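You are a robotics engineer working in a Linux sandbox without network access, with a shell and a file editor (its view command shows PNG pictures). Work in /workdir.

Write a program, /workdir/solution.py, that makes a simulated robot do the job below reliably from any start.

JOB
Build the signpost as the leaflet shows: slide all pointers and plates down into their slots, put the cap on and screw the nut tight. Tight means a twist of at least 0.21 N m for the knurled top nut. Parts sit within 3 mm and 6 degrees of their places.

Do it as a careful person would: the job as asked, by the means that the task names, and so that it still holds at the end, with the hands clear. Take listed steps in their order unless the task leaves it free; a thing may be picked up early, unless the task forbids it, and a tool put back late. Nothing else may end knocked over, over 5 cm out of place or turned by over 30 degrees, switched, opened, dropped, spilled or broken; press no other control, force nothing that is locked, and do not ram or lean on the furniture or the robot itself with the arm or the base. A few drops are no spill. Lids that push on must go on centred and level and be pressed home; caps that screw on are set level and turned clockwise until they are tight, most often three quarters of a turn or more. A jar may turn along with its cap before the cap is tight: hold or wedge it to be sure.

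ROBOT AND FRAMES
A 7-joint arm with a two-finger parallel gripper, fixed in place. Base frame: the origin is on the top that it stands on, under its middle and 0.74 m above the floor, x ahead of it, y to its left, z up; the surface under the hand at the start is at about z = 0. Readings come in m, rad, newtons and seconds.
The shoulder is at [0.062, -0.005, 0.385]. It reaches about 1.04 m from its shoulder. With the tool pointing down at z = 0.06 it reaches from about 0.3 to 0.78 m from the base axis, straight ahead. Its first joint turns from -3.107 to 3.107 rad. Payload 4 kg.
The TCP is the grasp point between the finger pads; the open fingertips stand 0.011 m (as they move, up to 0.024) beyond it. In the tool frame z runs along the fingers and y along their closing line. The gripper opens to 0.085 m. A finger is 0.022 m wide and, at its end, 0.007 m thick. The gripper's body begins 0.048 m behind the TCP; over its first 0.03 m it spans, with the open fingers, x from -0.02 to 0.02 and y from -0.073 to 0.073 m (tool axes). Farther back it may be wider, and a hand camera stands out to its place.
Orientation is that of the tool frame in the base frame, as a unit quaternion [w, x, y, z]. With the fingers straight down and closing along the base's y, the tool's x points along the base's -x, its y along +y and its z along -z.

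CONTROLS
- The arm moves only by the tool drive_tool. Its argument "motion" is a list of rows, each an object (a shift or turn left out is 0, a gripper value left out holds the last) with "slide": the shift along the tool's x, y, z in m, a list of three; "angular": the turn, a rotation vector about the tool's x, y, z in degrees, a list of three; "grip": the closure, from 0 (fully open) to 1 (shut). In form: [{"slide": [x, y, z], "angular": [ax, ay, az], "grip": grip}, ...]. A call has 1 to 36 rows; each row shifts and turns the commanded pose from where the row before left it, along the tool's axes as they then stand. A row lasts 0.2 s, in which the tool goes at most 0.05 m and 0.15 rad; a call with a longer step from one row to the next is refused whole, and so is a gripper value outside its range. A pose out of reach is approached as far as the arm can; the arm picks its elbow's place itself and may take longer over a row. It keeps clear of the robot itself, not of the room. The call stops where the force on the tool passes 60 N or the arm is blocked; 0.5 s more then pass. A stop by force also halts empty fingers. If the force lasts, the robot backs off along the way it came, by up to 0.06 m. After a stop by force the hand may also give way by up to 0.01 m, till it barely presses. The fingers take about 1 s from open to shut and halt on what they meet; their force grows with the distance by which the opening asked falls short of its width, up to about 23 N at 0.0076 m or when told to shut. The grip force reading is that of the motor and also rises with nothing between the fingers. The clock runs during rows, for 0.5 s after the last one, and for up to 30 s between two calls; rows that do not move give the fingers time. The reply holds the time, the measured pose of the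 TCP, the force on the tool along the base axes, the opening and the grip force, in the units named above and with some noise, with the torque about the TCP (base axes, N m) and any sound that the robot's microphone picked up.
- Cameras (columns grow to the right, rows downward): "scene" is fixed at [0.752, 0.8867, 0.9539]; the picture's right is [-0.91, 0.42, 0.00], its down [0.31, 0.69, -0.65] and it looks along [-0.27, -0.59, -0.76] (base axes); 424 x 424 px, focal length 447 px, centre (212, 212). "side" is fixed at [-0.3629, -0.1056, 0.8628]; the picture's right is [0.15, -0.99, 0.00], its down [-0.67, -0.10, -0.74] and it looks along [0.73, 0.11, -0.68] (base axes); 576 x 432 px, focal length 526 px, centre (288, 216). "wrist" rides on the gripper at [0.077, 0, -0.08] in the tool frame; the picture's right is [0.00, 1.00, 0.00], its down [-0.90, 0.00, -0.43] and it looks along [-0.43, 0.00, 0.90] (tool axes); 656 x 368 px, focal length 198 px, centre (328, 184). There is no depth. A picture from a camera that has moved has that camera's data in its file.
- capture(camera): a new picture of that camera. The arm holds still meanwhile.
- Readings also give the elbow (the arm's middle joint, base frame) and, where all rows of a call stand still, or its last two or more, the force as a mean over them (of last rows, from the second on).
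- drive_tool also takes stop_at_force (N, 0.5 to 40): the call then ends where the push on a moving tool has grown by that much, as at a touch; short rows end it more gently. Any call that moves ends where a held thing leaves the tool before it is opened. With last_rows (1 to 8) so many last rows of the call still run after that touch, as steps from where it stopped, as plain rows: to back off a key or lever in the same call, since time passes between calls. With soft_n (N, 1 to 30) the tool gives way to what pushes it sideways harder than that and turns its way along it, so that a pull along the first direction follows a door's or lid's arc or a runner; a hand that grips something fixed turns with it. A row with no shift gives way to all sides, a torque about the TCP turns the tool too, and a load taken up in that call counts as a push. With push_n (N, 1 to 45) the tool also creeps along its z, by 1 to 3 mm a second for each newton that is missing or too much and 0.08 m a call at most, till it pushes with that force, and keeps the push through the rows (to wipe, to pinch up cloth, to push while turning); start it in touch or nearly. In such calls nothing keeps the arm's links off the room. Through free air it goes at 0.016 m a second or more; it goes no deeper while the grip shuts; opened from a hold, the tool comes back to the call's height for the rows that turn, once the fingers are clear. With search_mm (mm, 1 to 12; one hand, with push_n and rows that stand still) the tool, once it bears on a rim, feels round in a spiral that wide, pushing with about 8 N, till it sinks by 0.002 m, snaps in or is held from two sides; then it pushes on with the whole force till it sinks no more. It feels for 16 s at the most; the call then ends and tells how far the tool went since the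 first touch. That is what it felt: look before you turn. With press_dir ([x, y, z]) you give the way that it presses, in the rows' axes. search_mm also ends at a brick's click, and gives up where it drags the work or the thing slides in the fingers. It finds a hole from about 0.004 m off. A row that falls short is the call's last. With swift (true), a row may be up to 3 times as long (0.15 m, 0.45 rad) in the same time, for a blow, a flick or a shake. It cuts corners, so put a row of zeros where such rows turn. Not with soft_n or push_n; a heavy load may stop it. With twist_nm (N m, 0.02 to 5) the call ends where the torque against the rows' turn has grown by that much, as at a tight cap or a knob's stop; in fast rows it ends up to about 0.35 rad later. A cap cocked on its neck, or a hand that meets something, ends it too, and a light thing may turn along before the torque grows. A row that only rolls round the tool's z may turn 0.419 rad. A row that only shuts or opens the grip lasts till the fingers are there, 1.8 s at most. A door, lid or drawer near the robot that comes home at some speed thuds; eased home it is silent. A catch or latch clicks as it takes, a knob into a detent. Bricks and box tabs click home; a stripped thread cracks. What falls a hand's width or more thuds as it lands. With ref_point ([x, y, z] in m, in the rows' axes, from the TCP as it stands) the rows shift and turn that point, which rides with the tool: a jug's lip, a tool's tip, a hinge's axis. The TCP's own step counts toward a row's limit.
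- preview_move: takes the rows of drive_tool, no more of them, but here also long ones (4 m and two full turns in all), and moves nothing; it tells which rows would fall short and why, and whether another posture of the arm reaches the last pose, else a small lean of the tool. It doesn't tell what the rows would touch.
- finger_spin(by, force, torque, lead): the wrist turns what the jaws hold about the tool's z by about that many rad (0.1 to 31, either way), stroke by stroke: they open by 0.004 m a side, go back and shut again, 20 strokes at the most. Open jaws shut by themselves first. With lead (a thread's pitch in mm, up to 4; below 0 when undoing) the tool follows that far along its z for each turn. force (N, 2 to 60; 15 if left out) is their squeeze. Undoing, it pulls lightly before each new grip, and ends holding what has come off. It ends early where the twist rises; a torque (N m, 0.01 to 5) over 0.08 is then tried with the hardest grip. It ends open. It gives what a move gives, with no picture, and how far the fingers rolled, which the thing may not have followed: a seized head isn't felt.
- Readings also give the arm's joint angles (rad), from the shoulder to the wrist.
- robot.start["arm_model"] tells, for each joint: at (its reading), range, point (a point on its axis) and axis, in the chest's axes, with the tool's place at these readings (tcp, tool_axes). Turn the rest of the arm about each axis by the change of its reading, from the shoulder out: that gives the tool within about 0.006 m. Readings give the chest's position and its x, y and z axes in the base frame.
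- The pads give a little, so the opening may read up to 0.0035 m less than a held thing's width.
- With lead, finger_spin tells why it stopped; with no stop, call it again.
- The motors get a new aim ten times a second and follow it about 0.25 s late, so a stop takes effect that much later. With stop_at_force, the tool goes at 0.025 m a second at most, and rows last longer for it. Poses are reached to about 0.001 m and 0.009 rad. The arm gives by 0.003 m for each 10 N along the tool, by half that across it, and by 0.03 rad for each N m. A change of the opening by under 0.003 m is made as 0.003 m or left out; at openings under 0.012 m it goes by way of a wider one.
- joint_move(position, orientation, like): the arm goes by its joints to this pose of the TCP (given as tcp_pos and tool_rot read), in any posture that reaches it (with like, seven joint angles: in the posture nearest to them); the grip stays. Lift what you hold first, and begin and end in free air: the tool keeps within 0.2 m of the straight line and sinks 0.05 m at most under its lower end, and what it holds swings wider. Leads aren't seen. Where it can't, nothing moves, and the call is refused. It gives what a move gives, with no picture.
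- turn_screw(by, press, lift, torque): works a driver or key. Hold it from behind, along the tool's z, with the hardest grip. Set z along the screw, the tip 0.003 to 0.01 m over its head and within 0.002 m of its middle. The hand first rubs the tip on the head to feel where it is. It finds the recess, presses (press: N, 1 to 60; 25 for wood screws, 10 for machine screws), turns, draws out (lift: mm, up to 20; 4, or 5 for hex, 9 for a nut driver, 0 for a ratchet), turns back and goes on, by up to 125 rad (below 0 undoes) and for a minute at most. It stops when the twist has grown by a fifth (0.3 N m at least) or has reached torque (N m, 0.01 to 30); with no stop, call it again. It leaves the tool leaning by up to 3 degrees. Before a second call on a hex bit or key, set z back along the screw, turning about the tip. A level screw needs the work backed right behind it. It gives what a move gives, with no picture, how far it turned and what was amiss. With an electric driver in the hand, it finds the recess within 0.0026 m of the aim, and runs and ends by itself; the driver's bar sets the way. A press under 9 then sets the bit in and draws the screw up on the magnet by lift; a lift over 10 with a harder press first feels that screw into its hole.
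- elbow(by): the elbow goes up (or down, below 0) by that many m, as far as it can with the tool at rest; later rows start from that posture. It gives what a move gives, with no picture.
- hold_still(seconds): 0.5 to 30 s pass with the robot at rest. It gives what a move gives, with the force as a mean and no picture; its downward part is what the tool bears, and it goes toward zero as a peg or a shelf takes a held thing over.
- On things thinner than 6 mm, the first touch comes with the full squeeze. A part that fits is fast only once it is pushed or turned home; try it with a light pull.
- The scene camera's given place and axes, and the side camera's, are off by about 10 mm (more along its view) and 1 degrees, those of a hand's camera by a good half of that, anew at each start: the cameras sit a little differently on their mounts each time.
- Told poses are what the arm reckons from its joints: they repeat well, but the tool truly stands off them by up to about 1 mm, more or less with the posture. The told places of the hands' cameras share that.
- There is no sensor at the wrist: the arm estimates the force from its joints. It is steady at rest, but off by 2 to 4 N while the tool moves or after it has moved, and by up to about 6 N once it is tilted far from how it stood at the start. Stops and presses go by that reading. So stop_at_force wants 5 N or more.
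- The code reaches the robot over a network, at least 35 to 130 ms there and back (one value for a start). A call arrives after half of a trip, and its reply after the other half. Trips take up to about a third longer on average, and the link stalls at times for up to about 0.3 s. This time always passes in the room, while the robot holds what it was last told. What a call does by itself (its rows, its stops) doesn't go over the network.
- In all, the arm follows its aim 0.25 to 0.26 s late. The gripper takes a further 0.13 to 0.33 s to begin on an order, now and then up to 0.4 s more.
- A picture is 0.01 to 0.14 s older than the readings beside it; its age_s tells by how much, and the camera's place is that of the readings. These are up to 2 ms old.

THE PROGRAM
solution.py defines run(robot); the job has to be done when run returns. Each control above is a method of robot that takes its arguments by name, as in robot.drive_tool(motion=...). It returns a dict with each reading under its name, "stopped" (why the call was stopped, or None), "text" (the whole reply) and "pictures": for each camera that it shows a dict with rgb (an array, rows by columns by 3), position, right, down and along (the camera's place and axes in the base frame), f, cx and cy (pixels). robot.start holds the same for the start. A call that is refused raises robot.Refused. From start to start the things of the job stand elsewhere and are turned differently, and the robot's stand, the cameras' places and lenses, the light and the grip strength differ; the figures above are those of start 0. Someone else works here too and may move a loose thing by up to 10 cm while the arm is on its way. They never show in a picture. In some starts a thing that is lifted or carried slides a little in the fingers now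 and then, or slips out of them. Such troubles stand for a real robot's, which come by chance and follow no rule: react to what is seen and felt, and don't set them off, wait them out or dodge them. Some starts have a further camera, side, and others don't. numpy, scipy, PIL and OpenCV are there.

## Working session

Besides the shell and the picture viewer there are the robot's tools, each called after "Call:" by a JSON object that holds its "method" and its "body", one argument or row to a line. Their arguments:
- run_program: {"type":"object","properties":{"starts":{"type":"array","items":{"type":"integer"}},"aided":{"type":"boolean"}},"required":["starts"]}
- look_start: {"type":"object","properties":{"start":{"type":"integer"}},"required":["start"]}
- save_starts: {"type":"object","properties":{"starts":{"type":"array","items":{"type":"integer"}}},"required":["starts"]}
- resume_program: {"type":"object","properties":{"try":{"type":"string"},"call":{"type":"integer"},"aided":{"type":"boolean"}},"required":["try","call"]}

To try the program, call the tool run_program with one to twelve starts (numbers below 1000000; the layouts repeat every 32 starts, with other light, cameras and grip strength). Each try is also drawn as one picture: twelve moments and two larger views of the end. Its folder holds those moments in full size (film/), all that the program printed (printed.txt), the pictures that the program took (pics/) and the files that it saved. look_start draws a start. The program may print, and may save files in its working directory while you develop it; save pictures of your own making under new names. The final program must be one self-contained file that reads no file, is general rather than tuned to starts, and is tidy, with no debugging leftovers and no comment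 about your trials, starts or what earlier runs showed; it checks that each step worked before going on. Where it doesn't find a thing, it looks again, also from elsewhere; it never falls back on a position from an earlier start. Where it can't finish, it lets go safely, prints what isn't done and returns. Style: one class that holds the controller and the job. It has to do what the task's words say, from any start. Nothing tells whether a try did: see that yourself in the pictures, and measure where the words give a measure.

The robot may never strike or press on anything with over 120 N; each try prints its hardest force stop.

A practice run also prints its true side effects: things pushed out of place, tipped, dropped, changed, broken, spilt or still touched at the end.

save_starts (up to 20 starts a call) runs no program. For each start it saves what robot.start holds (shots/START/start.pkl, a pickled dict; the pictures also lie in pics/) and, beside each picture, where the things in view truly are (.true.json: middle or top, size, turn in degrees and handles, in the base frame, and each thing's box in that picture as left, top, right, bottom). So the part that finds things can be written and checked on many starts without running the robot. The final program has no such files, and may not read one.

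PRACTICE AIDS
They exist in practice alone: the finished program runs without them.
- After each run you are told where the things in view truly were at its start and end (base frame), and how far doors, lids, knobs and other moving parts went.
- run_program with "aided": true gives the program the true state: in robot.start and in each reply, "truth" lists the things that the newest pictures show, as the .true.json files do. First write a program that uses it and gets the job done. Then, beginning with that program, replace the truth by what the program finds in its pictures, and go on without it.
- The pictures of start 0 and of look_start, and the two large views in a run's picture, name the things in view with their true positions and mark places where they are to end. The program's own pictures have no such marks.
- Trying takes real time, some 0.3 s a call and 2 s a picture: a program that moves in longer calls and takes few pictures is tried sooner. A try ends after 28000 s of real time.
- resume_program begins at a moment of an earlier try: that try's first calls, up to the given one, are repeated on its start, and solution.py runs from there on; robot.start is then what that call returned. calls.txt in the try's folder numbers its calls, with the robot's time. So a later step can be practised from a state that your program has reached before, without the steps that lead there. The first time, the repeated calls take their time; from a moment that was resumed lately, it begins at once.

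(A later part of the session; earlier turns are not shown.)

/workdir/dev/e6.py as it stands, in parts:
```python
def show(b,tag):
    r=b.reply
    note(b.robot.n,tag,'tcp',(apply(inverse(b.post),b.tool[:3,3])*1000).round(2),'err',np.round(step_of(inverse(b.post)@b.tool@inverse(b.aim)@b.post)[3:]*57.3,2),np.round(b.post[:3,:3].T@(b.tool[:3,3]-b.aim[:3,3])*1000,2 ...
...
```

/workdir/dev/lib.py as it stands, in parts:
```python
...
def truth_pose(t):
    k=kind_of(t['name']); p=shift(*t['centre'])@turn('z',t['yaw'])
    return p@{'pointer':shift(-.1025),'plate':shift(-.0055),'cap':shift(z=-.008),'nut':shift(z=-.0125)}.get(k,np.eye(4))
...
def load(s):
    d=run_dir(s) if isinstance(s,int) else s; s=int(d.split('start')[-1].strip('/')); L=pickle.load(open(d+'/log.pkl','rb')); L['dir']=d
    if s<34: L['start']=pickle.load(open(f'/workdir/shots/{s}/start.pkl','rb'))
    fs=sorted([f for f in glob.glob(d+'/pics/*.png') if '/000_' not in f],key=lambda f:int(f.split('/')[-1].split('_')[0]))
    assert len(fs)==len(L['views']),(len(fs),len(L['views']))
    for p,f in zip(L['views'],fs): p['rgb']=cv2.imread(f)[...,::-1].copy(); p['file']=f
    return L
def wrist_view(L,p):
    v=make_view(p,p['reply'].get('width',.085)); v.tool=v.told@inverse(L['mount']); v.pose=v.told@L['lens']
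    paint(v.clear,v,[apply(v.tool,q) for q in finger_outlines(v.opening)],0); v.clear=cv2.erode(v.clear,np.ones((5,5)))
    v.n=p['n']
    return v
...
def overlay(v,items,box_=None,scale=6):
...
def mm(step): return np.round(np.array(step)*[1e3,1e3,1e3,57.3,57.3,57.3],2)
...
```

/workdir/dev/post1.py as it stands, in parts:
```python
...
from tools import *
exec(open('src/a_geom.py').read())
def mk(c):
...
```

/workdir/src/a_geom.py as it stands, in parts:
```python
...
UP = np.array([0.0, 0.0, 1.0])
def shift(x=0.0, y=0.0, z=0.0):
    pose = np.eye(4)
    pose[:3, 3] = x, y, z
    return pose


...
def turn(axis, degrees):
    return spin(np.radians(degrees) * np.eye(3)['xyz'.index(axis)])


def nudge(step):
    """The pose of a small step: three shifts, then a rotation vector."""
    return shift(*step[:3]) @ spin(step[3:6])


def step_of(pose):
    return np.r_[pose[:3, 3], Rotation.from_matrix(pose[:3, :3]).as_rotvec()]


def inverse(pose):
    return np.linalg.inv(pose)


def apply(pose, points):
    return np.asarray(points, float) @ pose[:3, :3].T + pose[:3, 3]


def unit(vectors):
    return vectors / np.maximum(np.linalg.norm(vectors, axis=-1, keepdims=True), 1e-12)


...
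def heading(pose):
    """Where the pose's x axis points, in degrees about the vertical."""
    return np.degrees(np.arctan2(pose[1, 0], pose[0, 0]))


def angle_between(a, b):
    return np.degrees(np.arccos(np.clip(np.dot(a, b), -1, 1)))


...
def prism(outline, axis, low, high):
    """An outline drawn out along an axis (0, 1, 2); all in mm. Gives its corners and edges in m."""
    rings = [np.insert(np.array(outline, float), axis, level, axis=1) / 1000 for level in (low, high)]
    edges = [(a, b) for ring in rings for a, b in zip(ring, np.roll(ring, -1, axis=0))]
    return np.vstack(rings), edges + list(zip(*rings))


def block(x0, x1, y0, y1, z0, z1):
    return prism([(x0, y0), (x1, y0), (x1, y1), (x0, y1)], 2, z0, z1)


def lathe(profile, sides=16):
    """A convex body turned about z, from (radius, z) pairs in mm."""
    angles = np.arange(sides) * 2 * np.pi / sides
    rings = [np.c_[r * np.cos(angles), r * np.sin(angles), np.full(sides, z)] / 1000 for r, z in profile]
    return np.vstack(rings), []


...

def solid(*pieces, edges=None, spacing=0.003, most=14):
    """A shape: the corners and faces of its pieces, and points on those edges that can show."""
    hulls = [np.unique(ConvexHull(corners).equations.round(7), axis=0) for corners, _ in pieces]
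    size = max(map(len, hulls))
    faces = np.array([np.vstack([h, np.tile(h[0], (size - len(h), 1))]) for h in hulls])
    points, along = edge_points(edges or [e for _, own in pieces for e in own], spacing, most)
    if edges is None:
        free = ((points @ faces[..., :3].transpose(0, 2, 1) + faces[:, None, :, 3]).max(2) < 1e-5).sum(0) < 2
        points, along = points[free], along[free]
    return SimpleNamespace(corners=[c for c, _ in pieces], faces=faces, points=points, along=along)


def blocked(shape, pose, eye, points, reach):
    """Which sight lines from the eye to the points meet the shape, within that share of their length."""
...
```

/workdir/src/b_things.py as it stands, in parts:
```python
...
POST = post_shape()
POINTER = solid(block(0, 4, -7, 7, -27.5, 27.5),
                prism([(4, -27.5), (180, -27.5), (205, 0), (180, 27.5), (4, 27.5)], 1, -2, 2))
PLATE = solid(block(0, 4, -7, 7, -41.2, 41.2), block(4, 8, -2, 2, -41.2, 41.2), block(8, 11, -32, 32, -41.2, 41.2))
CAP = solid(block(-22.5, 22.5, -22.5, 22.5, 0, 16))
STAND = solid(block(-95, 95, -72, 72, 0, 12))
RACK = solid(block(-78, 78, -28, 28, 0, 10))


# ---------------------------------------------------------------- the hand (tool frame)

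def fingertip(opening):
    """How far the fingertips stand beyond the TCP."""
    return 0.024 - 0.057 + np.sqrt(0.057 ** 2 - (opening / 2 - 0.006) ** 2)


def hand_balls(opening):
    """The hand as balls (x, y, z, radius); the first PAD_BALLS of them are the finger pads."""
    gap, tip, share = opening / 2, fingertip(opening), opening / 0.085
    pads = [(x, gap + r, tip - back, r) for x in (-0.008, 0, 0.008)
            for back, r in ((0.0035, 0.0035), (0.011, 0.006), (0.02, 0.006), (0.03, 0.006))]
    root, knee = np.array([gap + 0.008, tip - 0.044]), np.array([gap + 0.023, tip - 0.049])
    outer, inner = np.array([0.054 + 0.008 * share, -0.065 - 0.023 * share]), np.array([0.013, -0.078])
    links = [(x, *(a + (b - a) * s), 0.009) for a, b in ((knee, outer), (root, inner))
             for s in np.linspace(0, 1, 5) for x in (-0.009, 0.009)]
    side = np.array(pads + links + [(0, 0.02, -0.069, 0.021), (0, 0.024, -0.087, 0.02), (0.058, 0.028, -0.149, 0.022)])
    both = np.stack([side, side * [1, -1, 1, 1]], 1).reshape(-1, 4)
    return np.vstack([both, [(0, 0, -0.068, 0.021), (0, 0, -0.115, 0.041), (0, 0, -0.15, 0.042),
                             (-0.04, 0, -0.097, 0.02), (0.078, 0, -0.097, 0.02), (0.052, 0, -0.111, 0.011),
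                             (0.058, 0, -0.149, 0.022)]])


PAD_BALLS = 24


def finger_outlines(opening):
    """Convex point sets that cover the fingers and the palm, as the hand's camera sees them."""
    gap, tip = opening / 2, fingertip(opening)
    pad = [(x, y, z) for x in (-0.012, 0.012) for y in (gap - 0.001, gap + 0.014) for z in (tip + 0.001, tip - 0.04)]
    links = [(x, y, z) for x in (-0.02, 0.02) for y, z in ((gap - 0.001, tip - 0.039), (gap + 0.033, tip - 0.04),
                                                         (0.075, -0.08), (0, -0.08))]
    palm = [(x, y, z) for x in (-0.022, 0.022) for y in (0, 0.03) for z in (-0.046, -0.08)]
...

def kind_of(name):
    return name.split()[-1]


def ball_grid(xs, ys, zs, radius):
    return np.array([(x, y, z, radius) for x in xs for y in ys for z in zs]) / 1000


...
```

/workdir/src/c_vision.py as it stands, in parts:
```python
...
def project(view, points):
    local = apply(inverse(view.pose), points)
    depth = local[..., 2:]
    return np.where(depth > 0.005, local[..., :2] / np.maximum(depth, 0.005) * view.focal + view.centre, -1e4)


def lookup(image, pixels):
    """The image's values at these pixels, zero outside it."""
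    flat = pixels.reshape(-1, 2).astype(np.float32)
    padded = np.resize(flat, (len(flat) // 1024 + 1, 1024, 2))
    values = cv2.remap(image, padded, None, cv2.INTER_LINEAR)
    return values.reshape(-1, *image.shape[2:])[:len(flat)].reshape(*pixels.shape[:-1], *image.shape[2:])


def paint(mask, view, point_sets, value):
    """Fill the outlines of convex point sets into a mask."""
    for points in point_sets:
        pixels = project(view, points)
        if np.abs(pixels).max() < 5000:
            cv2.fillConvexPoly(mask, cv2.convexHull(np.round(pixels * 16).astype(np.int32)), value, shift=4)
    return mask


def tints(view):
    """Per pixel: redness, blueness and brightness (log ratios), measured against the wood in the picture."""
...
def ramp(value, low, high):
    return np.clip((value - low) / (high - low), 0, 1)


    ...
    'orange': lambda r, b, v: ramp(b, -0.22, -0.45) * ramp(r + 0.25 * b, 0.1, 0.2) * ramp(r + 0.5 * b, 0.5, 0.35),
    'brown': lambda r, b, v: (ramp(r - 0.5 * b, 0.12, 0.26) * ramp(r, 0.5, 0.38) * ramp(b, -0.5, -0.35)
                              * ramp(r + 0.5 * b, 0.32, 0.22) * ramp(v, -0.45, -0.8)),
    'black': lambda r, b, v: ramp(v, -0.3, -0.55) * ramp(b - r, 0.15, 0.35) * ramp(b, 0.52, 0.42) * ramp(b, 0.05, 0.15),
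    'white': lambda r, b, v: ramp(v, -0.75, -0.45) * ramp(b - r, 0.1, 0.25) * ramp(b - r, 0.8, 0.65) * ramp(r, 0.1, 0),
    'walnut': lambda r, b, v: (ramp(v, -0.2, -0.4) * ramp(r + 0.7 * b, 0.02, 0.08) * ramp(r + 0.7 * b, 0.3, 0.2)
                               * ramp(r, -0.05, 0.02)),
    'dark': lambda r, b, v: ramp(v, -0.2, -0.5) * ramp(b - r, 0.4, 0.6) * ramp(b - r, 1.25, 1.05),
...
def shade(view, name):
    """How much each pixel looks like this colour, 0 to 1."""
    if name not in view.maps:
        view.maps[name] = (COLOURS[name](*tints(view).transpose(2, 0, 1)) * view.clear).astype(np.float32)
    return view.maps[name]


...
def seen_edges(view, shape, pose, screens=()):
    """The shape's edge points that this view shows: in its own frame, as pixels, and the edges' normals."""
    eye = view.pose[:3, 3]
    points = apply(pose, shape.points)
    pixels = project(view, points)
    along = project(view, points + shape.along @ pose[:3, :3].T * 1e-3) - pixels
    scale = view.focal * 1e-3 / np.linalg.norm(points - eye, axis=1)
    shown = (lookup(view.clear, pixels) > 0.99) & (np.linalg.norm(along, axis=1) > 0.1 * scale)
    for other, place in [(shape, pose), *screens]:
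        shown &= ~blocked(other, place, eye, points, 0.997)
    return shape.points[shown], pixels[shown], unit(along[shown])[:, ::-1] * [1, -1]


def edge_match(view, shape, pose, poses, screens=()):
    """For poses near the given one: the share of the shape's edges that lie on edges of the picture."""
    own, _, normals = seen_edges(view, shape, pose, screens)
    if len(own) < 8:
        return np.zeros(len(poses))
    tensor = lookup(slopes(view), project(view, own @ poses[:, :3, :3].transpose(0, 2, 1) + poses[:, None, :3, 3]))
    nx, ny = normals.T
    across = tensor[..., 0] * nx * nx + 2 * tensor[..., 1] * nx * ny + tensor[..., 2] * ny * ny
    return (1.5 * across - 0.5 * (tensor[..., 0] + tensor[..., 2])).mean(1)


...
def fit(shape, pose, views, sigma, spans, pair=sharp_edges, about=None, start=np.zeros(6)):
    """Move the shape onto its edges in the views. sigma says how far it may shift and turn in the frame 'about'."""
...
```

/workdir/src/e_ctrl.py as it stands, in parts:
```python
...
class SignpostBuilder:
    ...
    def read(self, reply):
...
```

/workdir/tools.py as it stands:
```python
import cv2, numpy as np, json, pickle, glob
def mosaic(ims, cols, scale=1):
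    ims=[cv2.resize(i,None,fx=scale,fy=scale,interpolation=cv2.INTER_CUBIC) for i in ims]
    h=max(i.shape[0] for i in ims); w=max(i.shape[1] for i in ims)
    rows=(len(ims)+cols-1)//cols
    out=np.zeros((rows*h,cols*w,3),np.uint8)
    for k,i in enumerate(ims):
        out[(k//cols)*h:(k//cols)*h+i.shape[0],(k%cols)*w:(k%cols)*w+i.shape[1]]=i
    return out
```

View /workdir/tmp/m.png

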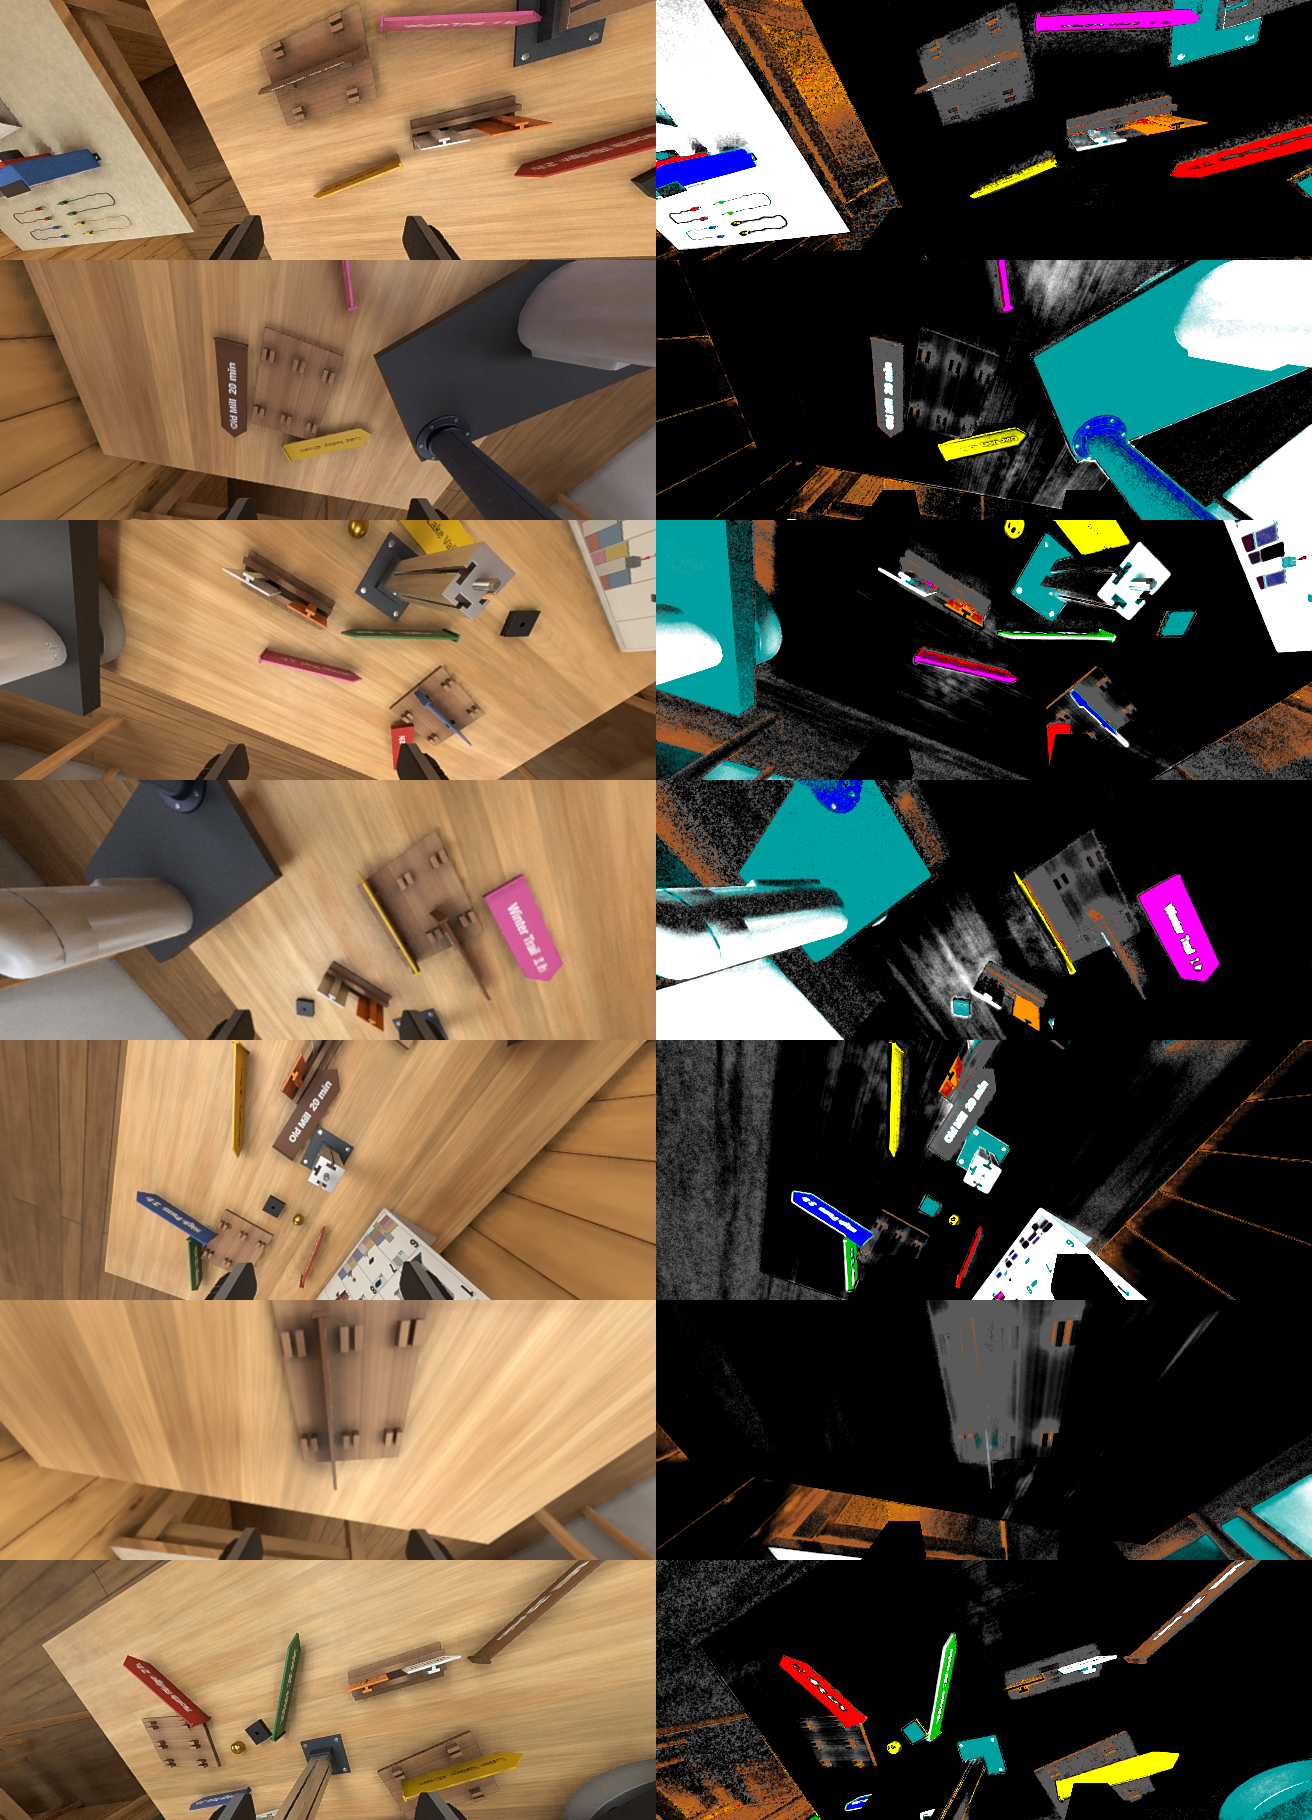

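```bash
cd /workdir; cat > tmp/t.py <<'E'
exec(open('dev/lib.py').read())
ims=[]
for s in (0,3,14,19,23,27):
    L=load(s); V=[wrist_view(L,p) for p in L['views'][2:12]]
    g=np.dstack(np.meshgrid(np.arange(-.8,.8,.0025),np.arange(.55,-.5,-.0025))); g=apply(L['post'],np.insert(g,2,0,axis=2))
    st=[]
    for v in V:
        px=project(v,g); c=lookup(v.rgb,px); c[lookup(v.clear,px)<.99]=np.nan; st.append(c)
    im=np.nan_to_num(np.nanmedian(st,0))[...,::-1].astype(np.uint8).copy()
    for x in np.arange(-.8,.8,.2):
        for y in np.arange(-.4,.55,.1): cv2.circle(im,(int((x+.8)/.0025),int((.55-y)/.0025)),2,(255,0,0),-1)
    ims.append(im)
cv2.imwrite('tmp/m.png',mosaic(ims,2))
E
python -W ignore tmp/t.py
```

```text
(no output)
```

View /workdir/tmp/m.png

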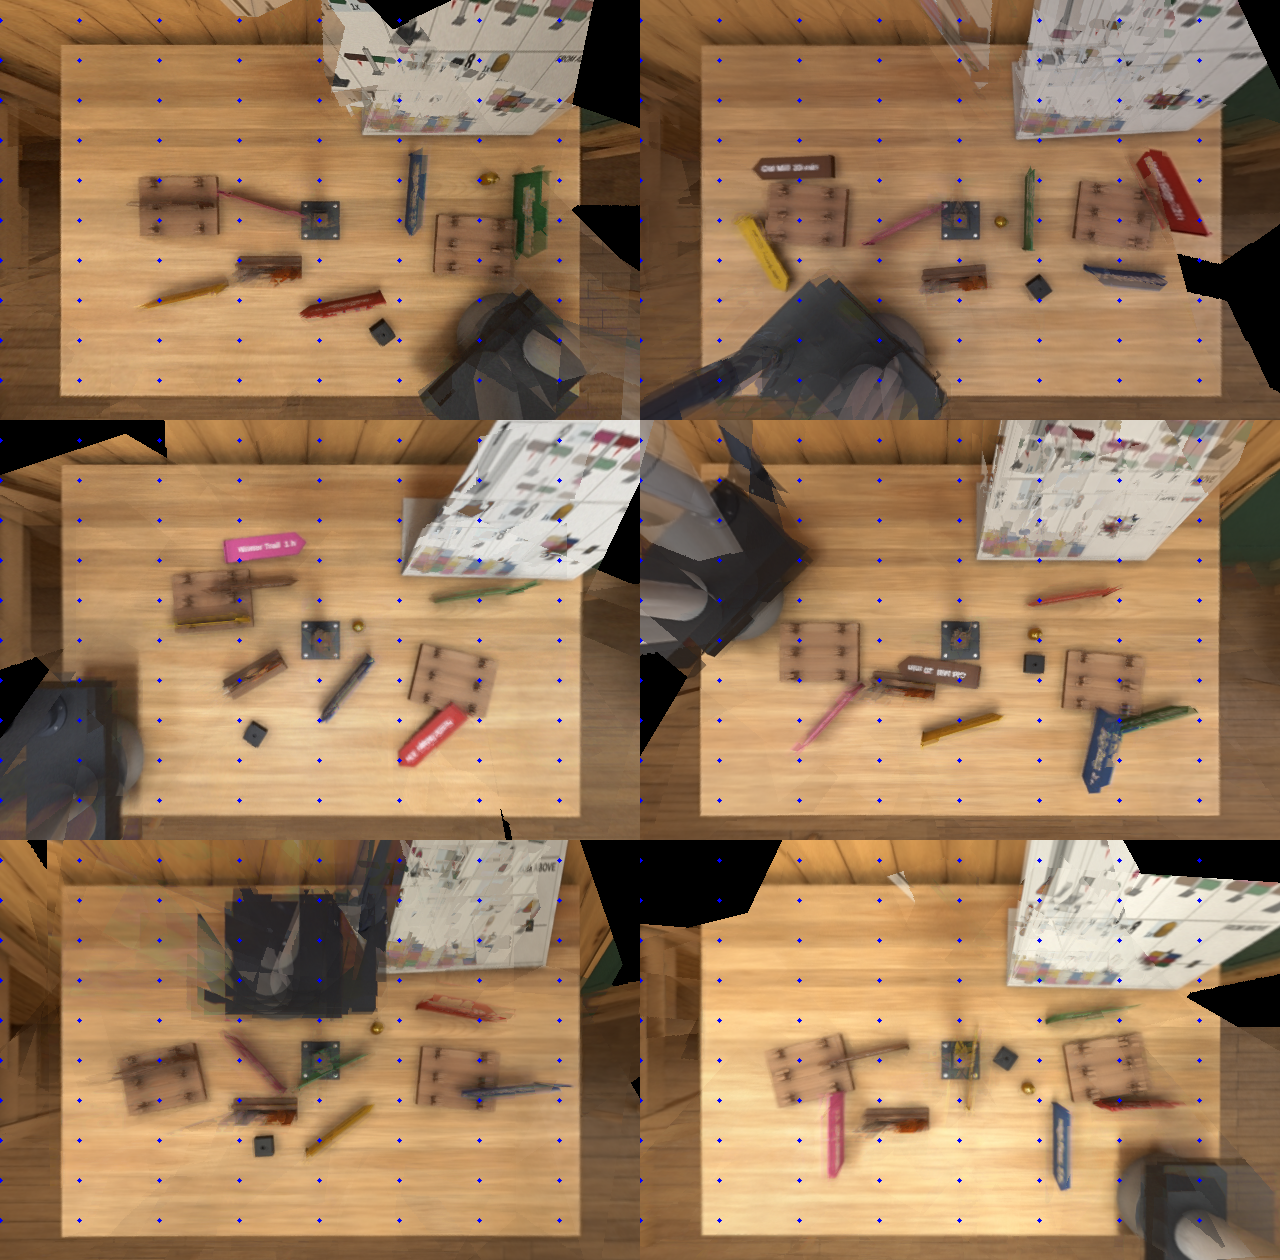

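```bash
cd /workdir; cat > tmp/t.py <<'E'
exec(open('dev/lib.py').read())
pegs=[block(x-7,x+7,y+s*5.5-3,y+s*5.5+3,12,28) for x in(-55,55) for y in(-48,0,48) for s in(-1,1)]
ST=solid(block(-95,95,-72,72,0,12),*pegs)
RK=solid(block(-78,78,-28,28,0,10),block(-78,78,-13,-7,10,26),block(-78,78,7,13,10,26))
LF=solid(prism([(-96,0),(-92,0),(42,263),(38,265)],0,-210,210))
ims=[]
def crop(v,P,items,half,scale):
    c=project(v,P[:3,3]).astype(int); x0=int(np.clip(c[0]-half,0,656-2*half)); y0=int(np.clip(c[1]-half,0,368-2*half))
    return overlay(v,items,(x0,y0,x0+2*half,y0+2*half),scale)
def best(L,P):
    V=[wrist_view(L,p) for p in L['views'][2:]]
    V=[v for v in V if lookup(cv2.erode(v.clear,np.ones((60,60)),borderValue=0),project(v,P[:3,3][None]))[0]>.9]
    return sorted(V,key=lambda v:np.linalg.norm(v.pose[:3,3]-P[:3,3]))
for s in (5,8):
    L=load(s)
    R=[t for p in L['views'] for t in p['truth'] or [] if t['name']=='pointer stand'][0]
    P=truth_pose(R)@shift(z=-.014); v=best(L,P)[0]; ims.append(crop(v,P,[(ST,P)],80,4))
    P=truth_pose(L['truth']['plate stand'])@shift(z=-.013); v=best(L,P)[0]
    ims.append(crop(v,P,[(RK,P)]+[(PLATE,truth_pose(L['truth'][n]),(255,0,0)) for n in('snowflake plate','house name plate')],80,4))
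    print([mm(step_of(inverse(P)@truth_pose(L['truth'][n]))) for n in('snowflake plate','house name plate')])
    P=truth_pose(L['truth']['leaflet'])@shift(z=-.1325); v=best(L,P@shift(0,-.04,.1))[0]; ims.append(crop(v,P@shift(0,-.04,.1),[(LF,P)],160,2))
cv2.imwrite('tmp/m.png',mosaic(ims,3))
E
python -W ignore tmp/t.py
```

```text
[array([ 44.6 ,   6.01,  51.  ,  -0.  ,  -0.  , -90.01]), array([-45.22,   6.26,  51.  ,  -0.  ,  -0.  , -90.01])]
[array([ 45.31,   5.53,  51.  ,  -0.  ,  -0.  , -90.01]), array([-45.31,   5.47,  51.  ,  -0.  ,  -0.  , -90.01])]
```

View /workdir/tmp/m.png

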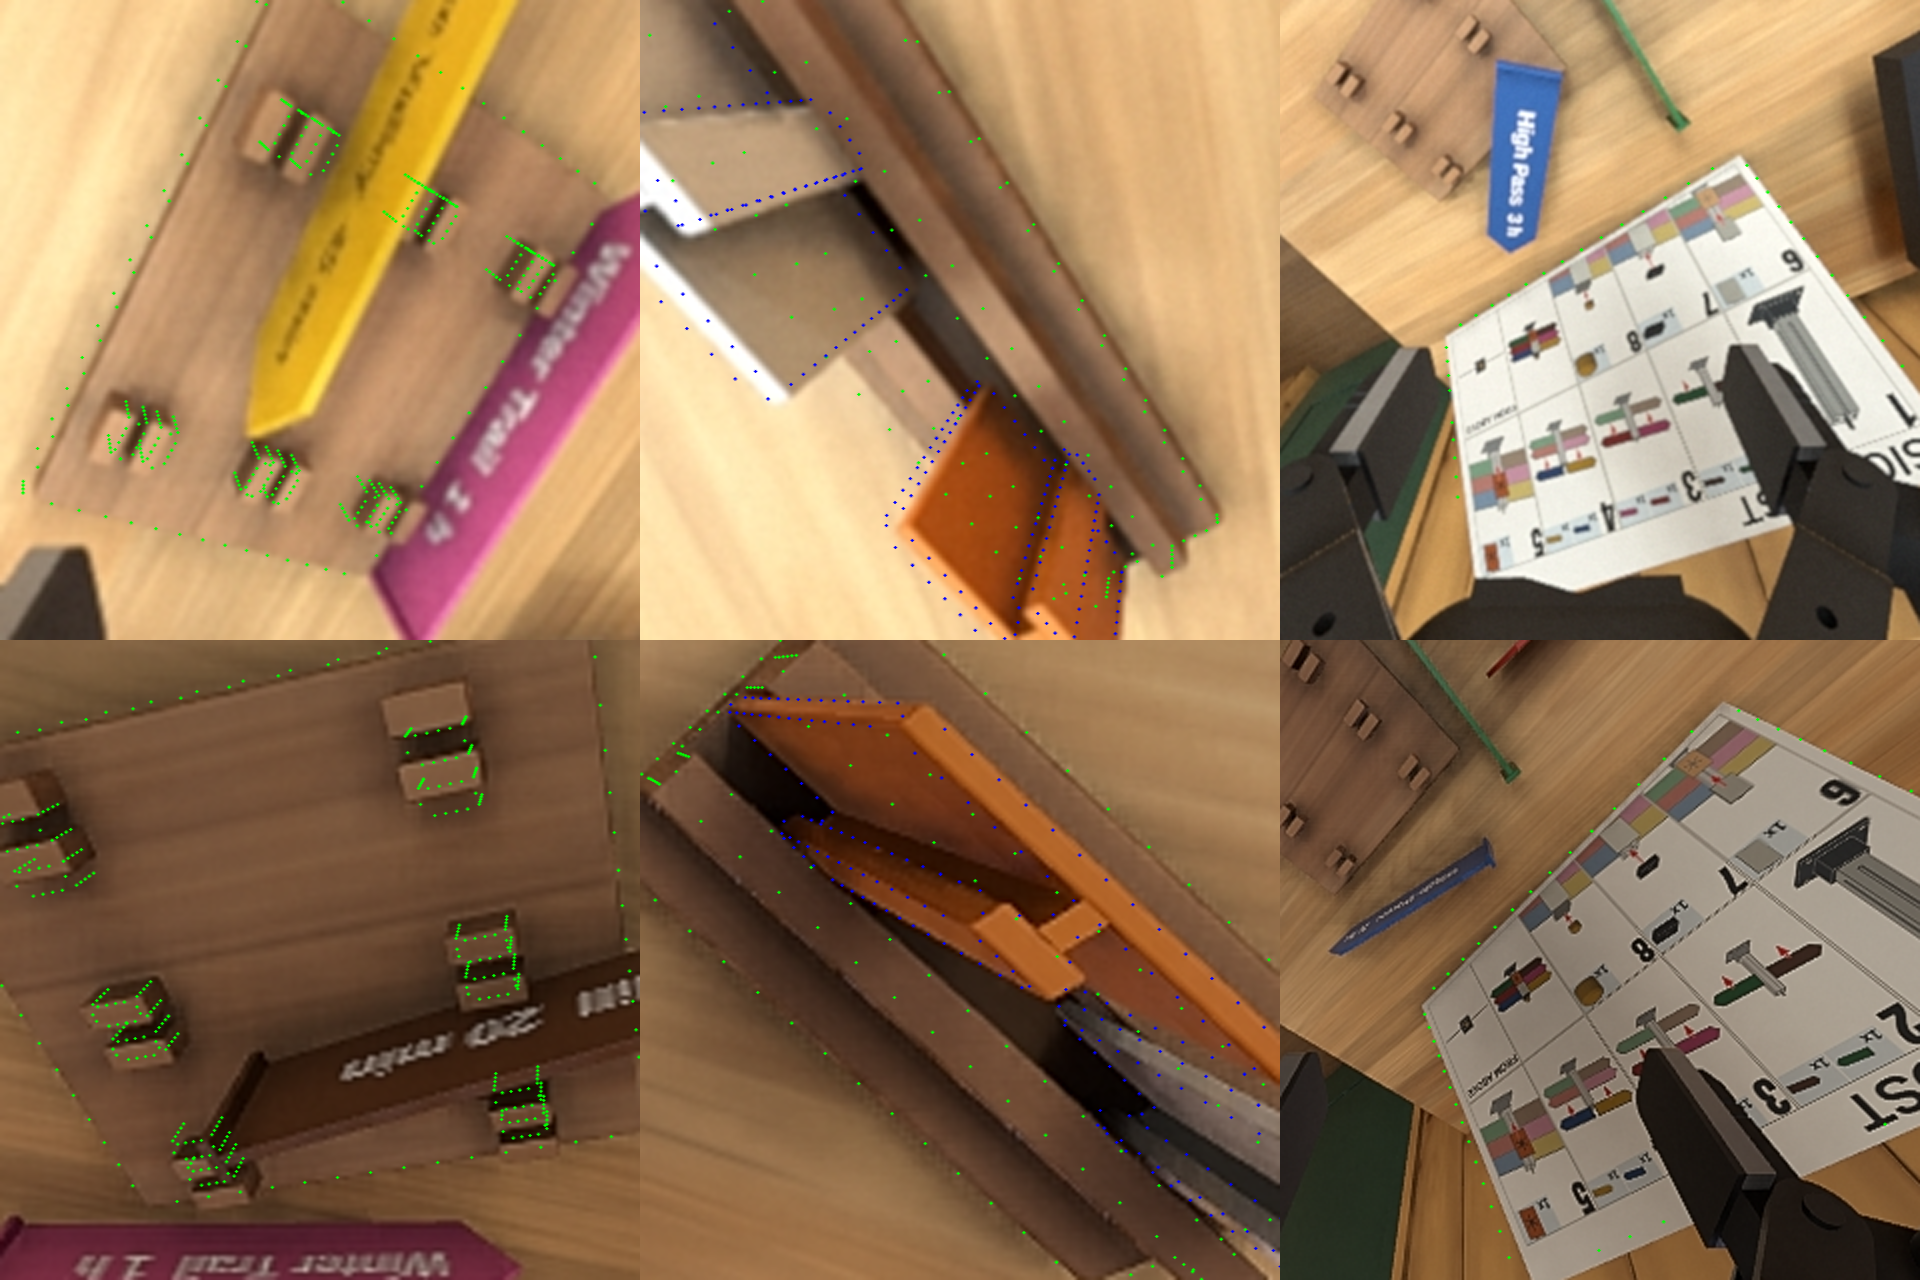

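```bash
cd /workdir; python - <<'E'
s=open('src/a_geom.py').read()
s=s.replace('''def step_of(pose):''','''def nudges(steps):
    poses = np.tile(np.eye(4), (len(steps), 1, 1))
    poses[:, :3, 3], poses[:, :3, :3] = steps[:, :3], Rotation.from_rotvec(steps[:, 3:]).as_matrix()
    return poses


def step_of(pose):''')
s=s.replace('''def unit(vectors):''','''def apply_each(poses, points):
    return points @ poses[:, :3, :3].transpose(0, 2, 1) + poses[:, None, :3, 3]


def unit(vectors):''')
s=s.replace('''def solid(*pieces, edges=None, spacing=0.003, most=14):
    """A shape: the corners and faces of its pieces, and points on those edges that can show."""''','''def lattice(xs, ys, zs):
    return np.array([(x, y, z) for x in xs for y in ys for z in zs]) / 1000


def solid(*pieces, core=None, edges=None, spacing=0.003, most=14):
    """A shape: the corners and faces of its pieces, points on those edges that can show, and points inside."""''')
s=s.replace("return SimpleNamespace(corners=[c for c, _ in pieces], faces=faces, points=points, along=along)","return SimpleNamespace(corners=[c for c, _ in pieces], faces=faces, points=points, along=along, core=core)")
open('src/a_geom.py','w').write(s)

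s=open('src/b_things.py').read()
a=s.index("POINTER = solid("); z=s.index("# ---------------------------------------------------------------- the hand")
s=s[:a]+'''POINTER = solid(block(0, 4, -7, 7, -27.5, 27.5),
                prism([(4, -27.5), (180, -27.5), (205, 0), (180, 27.5), (4, 27.5)], 1, -2, 2),
                core=np.vstack([lattice(range(6, 176, 13), [0], (-22, -14, 14, 22)),
                                lattice((6, 18, 185, 195), [0], (-5, 5))]))
PLATE = solid(block(0, 4, -7, 7, -41.2, 41.2), block(4, 8, -2, 2, -41.2, 41.2), block(8, 11, -32, 32, -41.2, 41.2),
              core=lattice([9.5], (-28, -20, 0, 20, 28), (-16, -3, 10, 23, 33, 39)))
CAP = solid(block(-22.5, 22.5, -22.5, 22.5, 0, 16), core=lattice((-18, -8, 8, 18), (-18, -8, 8, 18), (3, 13)))
NUT = solid(lathe([(15, 0), (15, 13), (12, 18), (8, 22.5), (3, 25)]), core=lattice((-9, 0, 9), (-9, 0, 9), (4, 13)))
RACK = solid(block(-95, 95, -72, 72, 0, 12),
             *[block(x - 8, x + 8, y + side - 3.5, y + side + 3.5, 12, 28)
               for x in (-55, 55) for y in (-54, 0, 54) for side in (-6.3, 6.3)],
             core=lattice(range(-87, 88, 29), range(-65, 66, 26), [12]), spacing=0.008)
STAND = solid(block(-78, 78, -28, 28, 0, 10), block(-78, 78, -15, -7, 10, 26), block(-78, 78, 7, 15, 10, 26),
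              core=lattice(range(-72, 73, 18), (-23, -11, 11, 23), [10]))
LEAFLET = solid(prism([(-96, 0), (-92, 0), (42, 263), (38, 265)], 0, -210, 210),
                core=np.vstack([lattice(range(-195, 196, 39), [z / 2 - 94], [z]) for z in (8, 70, 130, 200, 250)]))


def rest(middle, pose, give):
    """A way to lie on the table: the pose with the thing's middle over the origin, and how much that may vary
    (up in mm, then about the table's x and y in degrees)."""
    return SimpleNamespace(pose=pose @ shift(*-np.array(middle) / 1000), middle=np.array(middle) / 1000,
                           sigma=np.r_[give[0] / 1000, np.radians(give[1:])])


# Per kind: its shape, its length and width from above (m), the heights where it shows, and its ways to lie.
KINDS = {
    'pointer': (POINTER, (0.2, 0.025), (0.012, 0.03, 0.048),
                [rest((102, 0, 0), shift(z=0.033), (7, 1.5, 4)),
                 rest((102, 0, 0), shift(z=0.01) @ turn('x', 90), (7, 10, 5))]),
    'plate': (PLATE, (0.06, 0.02), (0.01, 0.04, 0.06, 0.08),
              [rest((5.5, 0, 0), shift(z=0.049) @ turn('z', 90), (4, 2, 1)),
               rest((5.5, 0, 0), shift(z=0.008) @ turn('y', -90), (4, 8, 5)),
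               rest((5.5, 0, 0), shift(z=0.008) @ turn('y', 90), (4, 5, 5))]),
    'cap': (CAP, (0.04, 0.04), (0.008, 0.016), [rest((0, 0, 8), shift(z=0.009), (3, 2, 2))]),
    'nut': (NUT, (0.025, 0.025), (0.012,), [rest((0, 0, 12), shift(z=0.013), (3, 0.1, 0.1))]),
    'rack': (RACK, (0.19, 0.144), (0.012,), [rest((0, 0, 0), np.eye(4), (0.1, 0.1, 0.1))]),
    'stand': (STAND, (0.156, 0.056), (0.01, 0.02), [rest((0, 0, 0), np.eye(4), (0.1, 0.1, 0.1))]),
    'leaflet': (LEAFLET, (0.42, 0.1), (0.03, 0.08), [rest((0, -40, 0), np.eye(4), (0.1, 0.1, 0.1))])}
COLOUR_OF = {'snowflake plate': 'orange', 'house name plate': 'white', 'post cap': 'black', 'knurled top nut': 'yellow',
             'leaflet': 'white', 'first rack': 'walnut', 'second rack': 'walnut', 'plate stand': 'walnut'}
BENCH = np.array([0.65, 0.44])  # half the table's size; the post stands in its middle


def kind_of(name):
    return name.split()[-1]


def colour_of(name):
    return COLOUR_OF.get(name, name.split()[0])


'''+s[z:]
s=s.replace('''def kind_of(name):
    return name.split()[-1]


def ball_grid''','''def ball_grid''')
open('src/b_things.py','w').write(s)

s=open('src/c_vision.py').read()
s=s.replace('''    eye = view.pose[:3, 3]
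    points = apply(pose, shape.points)
''','''    eye = view.pose[:3, 3]
    if not len(shape.points):                   # a round shape has no edges but its outline
        pixels = project(view, apply(pose, shape.corners[0]))
        ring = cv2.convexHull(pixels.astype(np.float32), returnPoints=False).ravel()
        normals = unit(pixels[np.roll(ring, 1)] - pixels[np.roll(ring, -1)])[:, ::-1] * [1, -1]
        shown = lookup(view.clear, pixels[ring]) > 0.99
        return shape.corners[0][ring][shown], pixels[ring][shown], normals[shown]
    points = apply(pose, shape.points)
''')
s=s.replace("project(view, own @ poses[:, :3, :3].transpose(0, 2, 1) + poses[:, None, :3, 3]))","project(view, apply_each(poses, own)))")
s=s.replace('''    'brown': lambda r, b, v: (ramp(r - 0.5 * b, 0.12, 0.26) * ramp(r, 0.5, 0.38) * ramp(b, -0.5, -0.35)
                              * ramp(r + 0.5 * b, 0.32, 0.22) * ramp(v, -0.45, -0.8)),''','''    'brown': lambda r, b, v: (ramp(r, 0, 0.08) * ramp(b, -0.5, -0.35) * ramp(r + 0.5 * b, 0.32, 0.22)
                              * ramp(v - r, -0.5, -1.1)),''')
s=s.replace('''    'walnut': lambda r, b, v: (ramp(v, -0.2, -0.4) * ramp(r + 0.7 * b, 0.02, 0.08) * ramp(r + 0.7 * b, 0.3, 0.2)
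                               * ramp(r, -0.05, 0.02)),''','''    'walnut': lambda r, b, v: ramp(r + 0.6 * b - 0.15 * v, 0.04, 0.17) * ramp(np.hypot(r - 0.1, b), 0.3, 0.2),''')
s+='''

def surround(view, shape, pose):
    """Points, in the shape's frame, that this view shows just outside its outline."""
    own, _, normals = seen_edges(view, shape, pose)
    points, eye = apply(pose, own), view.pose[:3, 3]
    width = 0.002 + 2 * np.linalg.norm(points - eye, axis=1, keepdims=True) / view.focal
    both = np.vstack([points + side * width * (normals @ view.pose[:3, :2].T) for side in (1, -1)])
    return apply(inverse(pose), both[~blocked(shape, pose, eye, both, np.inf)])


def shown_size(view, shape, pose):
    """How large the view shows the shape: the root of its unhidden area in pixels."""
    pixels = project(view, apply(pose, shape.core))
    share = lookup(view.clear, pixels).mean()
    if share < 0.3 or np.abs(pixels).max() > 3000:
        return 0
    return share * np.sqrt(cv2.contourArea(cv2.convexHull(pixels.astype(np.float32))) + 0.5 * np.ptp(pixels, axis=0).max())


def best_views(views, shape, pose, count):
    sizes = [shown_size(view, shape, pose) for view in views]
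    return [views[k] for k in np.argsort(sizes)[::-1][:count] if sizes[k] > 0]


def contrast(views, shape, colour, pose, poses):
    """For poses near the given one: how much more the shape has of the colour than its surround."""
    sums = np.zeros((2, 2, len(poses)))
    for view in views:
        weight = np.sqrt(shown_size(view, shape, pose))
        for side, points in enumerate((shape.core, surround(view, shape, pose))):
            if len(points):
                pixels = project(view, apply_each(poses, points))
                sums[side] += [weight * lookup(image, pixels).mean(1) for image in (shade(view, colour), view.clear)]
    inside, outside = sums[:, 0] / (sums[:, 1] + 0.3)
    return inside - outside


def likeness(views, shape, colour, pose):
    """How well the views show the shape at this pose, by its colour and by its edges (about 1 at best)."""
    if not views:
        return 0
    edges = np.average([edge_match(view, shape, pose, pose[None])[0] for view in views],
                       weights=[shown_size(view, shape, pose) + 1e-6 for view in views])
    return 0.5 * (contrast(views, shape, colour, pose, pose[None])[0] + edges)


def climb(score, about, own, sigma, chance, rounds=5):
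    """The pose about @ step @ own with the best score, from ever narrower random steps."""
    mean, spread = np.zeros(6), np.array(sigma, float)
    for _ in range(rounds):
        steps = mean + spread * chance.normal(size=(160, 6))
        steps[0] = mean
        value = score(about @ nudge(mean) @ own, about @ nudges(steps) @ own) - 0.004 * ((steps / sigma) ** 2).sum(1)
        best = steps[np.argsort(value)[-14:]]
        mean, spread = best.mean(0), 0.8 * best.std(0) + 0.2 * spread
    return mean


def sites(views, name, post, count):
    """Places and headings on the table where the views show the thing's colour in about its size, best first."""
    _, (length, width), levels, _ = KINDS[kind_of(name)]
    cell = 0.005
    ground = np.dstack(np.meshgrid(*[np.arange(-half, half, cell) for half in BENCH]))
    found = seen = 0
    for view in views:
        for level in levels:
            if level not in view.maps:
                view.maps[level] = project(view, apply(post, np.insert(ground, 2, level, axis=2))).astype(np.float32)
            found = found + lookup(shade(view, colour_of(name)), view.maps[level])
            seen = seen + lookup(view.clear, view.maps[level])
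    plan = found / (seen + 0.5)
    reach = int((np.hypot(length, width) / 2 + 0.03) / cell)
    x, y = np.meshgrid(*[np.arange(-reach, reach + 1) * cell] * 2)
    headings, votes = np.arange(0, 180, 10), []
    for angle in np.radians(headings):
        out = np.maximum(np.abs(x * np.cos(angle) + y * np.sin(angle)) - length / 2,
                         np.abs(y * np.cos(angle) - x * np.sin(angle)) - width / 2)
        inner, outer = out < 0, (out > 0.012) & (out < 0.03)
        votes.append(cv2.filter2D(plan, -1, inner / inner.sum() - outer / outer.sum(), borderType=cv2.BORDER_CONSTANT))
    votes, found = np.array(votes), []
    for _ in range(count):
        k, row, column = np.unravel_index(votes.argmax(), votes.shape)
        if votes[k, row, column] < max(0.03, 0.3 * found[0][1] if found else 0):
            break
        found.append((post @ shift(*ground[row, column]) @ turn('z', headings[k]), votes[k, row, column]))
        votes[:, np.linalg.norm(ground - ground[row, column], axis=2) < 0.25 * length + 0.02] = 0
    return [site for site, _ in found]


def place_at(views, name, site, chance, slack=0.01):
    """The thing's likeliest pose near a site, and its likeness there."""
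    shape, (length, width), _, rests = KINDS[kind_of(name)]
    colour, tries = colour_of(name), []
    for way in rests:
        for degrees in (0, 180) if length > width else (0, 30, 60):
            about = site @ turn('z', degrees) @ shift(*apply(way.pose, way.middle))
            own = inverse(about) @ site @ turn('z', degrees) @ way.pose
            near = best_views(views, shape, about @ own, 5)
            if near:
                sigma = np.r_[slack, slack, way.sigma, min(0.012 / length, 0.2) + slack]
                step = climb(lambda pose, poses: contrast(near, shape, colour, pose, poses), about, own, sigma, chance)
                pose = fit(shape, about @ own, near[:3], sigma, (4, 3, 2, 1.5), about=about, start=step)
                tries.append((likeness(near, shape, colour, pose), pose))
    return max(tries, key=lambda t: t[0], default=(0, None))


def find(views, name, post, chance):
    """The thing's likeliest pose on the table, and its likeness there."""
    return max((place_at(views, name, site, chance) for site in sites(views, name, post, 4)),
               key=lambda t: t[0], default=(0, None))


def without(views, shape, pose, margin=3):
    """The views with this shape blanked out."""
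    cut = []
    for view in views:
        mask = paint(np.zeros(view.clear.shape, np.uint8), view, [apply(pose, c) for c in shape.corners], 1)
        keep = 1 - cv2.dilate(mask, np.ones((margin, margin)))
        tints(view)
        maps = {key: image for key, image in view.maps.items() if key == 'tints' or not isinstance(key, str)}
        cut.append(SimpleNamespace(**{**vars(view), 'clear': view.clear * keep, 'maps': maps}))
    return cut
'''
s=s.replace('''        pixels = project(view, points)
        if np.abs(pixels).max() < 5000:
            cv2.fillConvexPoly(mask, cv2.convexHull(np.round(pixels * 16).astype(np.int32)), value, shift=4)
    return mask''','''        depth = apply(inverse(view.pose), points)[:, 2] - 0.01
        ahead, behind = points[depth > 0], points[depth <= 0]
        share = depth[depth > 0, None] / (depth[depth > 0, None] - depth[depth <= 0])
        cuts = ahead[:, None] + share[..., None] * (behind - ahead[:, None])
        if len(ahead):
            pixels = project(view, np.vstack([ahead, cuts.reshape(-1, 3)]))
            cv2.fillConvexPoly(mask, cv2.convexHull(np.round(pixels * 16).astype(np.int32)), value, shift=4)
    return mask''')
open('src/c_vision.py','w').write(s)
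E
cat > dev/ev1.py <<'E'
exec(open('/workdir/dev/lib.py').read())
ROBOT=solid(block(-105,120,-145,225,60,103),block(-85,-15,145,215,0,900),block(5,115,-55,55,0,440),lathe([(110,0),(110,60)]))
NAMES=['leaflet','green pointer','red pointer','pink pointer','blue pointer','yellow pointer','snowflake plate','house name plate','plate stand','brown pointer','post cap','knurled top nut','first rack','second rack']
def middle(n,P): return apply(P,{'pointer':[.1025,0,0],'plate':[.0055,0,0],'cap':[0,0,.008],'nut':[0,0,.0125],'rack':[0,0,.014],'stand':[0,0,.013],'leaflet':[0,0,.1325]}[kind_of(n)])
def judge(n,P,L):
    if P is None: return 'NONE',True
    if 'rack' in n: ts=[t for p in L['views'] for t in p['truth'] or [] if t['name']=='pointer stand']
    else: ts=[L['truth'][n]]
    t=min(ts,key=lambda t:np.linalg.norm(middle(n,P)-t['centre']))
    d=(middle(n,P)-t['centre'])*1000; per={'cap':90,'nut':1e-9,'rack':180,'stand':180}.get(kind_of(n),360)
    dy=(heading(P)-t['yaw']+per/2)%per-per/2; tilt=angle_between(P[:3,2],UP)
    dt=min(abs(tilt-t['tilt']),abs(180-tilt-t['tilt']))
    return f"d={d.round(0)} yaw={dy:.0f} tilt={tilt:.0f}/{t['tilt']}", np.linalg.norm(d)>6 or abs(dy)>5 or dt>6
if __name__=='__main__':
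  for s in eval(sys.argv[1]):
    L=load(s)
    if L['post'] is None: continue
    t0=time.time()
    V=[wrist_view(L,p) for p in L['views'][2:12] if p['cam']=='wrist']
    V=without(without(V,ROBOT,np.eye(4)),POST,L['post']); rng=np.random.default_rng(0); out=[]; sc=[]
    for n in NAMES:
        score,P=find(V,n,L['post'],rng)
        txt,bad=judge(n,P,L); sc.append('%.2f'%score)
        if bad: out.append(f'{n} {score:.2f} {txt}')
        if P is not None: V=without(V,KINDS[kind_of(n)][0],P)
    print(s,'%.0fs'%(time.time()-t0),' '.join(sc),*['\n     '+o for o in out],flush=True)
E
export OMP_NUM_THREADS=1 OPENBLAS_NUM_THREADS=1; python dev/ev1.py "range(4)"
```

```text
0 15s 0.59 0.72 0.91 0.66 0.79 0.70 0.69 0.54 0.75 0.42 0.86 0.83 0.53 0.46 
     leaflet 0.59 d=[ 6.  9. -0.] yaw=-1 tilt=0/0 
     green pointer 0.72 d=[5. 2. 4.] yaw=1 tilt=1/0 
     snowflake plate 0.69 d=[-7.  5. -4.] yaw=-180 tilt=1/0 
     brown pointer 0.42 d=[-649. -764.   -6.] yaw=89 tilt=0/0
1 16s 0.38 0.74 0.85 0.69 0.74 0.81 0.59 0.67 0.55 0.51 0.77 0.76 0.59 0.49 
     leaflet 0.38 d=[-9. -8. -1.] yaw=-5 tilt=0/0 
     brown pointer 0.51 d=[  15. -262.  -25.] yaw=85 tilt=94/0
2 15s 0.33 0.77 0.59 0.58 0.77 0.78 0.55 0.61 0.61 0.47 0.79 0.69 0.49 0.49 
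     leaflet 0.33 d=[ 22. -32.  -1.] yaw=-2 tilt=0/0 
     red pointer 0.59 d=[-3. -1. -8.] yaw=-1 tilt=2/0 
     pink pointer 0.58 d=[ 5. -4. -4.] yaw=1 tilt=0/0 
     brown pointer 0.47 d=[ -29. -465.  -11.] yaw=-119 tilt=85/0
3 15s 0.32 0.84 0.75 0.73 0.76 0.80 0.61 0.65 0.82 0.37 0.86 0.83 0.51 0.43 
     leaflet 0.32 d=[-36.   0.  -0.] yaw=-12 tilt=0/0 
     brown pointer 0.37 d=[ 733. -767.   11.] yaw=-91 tilt=96/90
```

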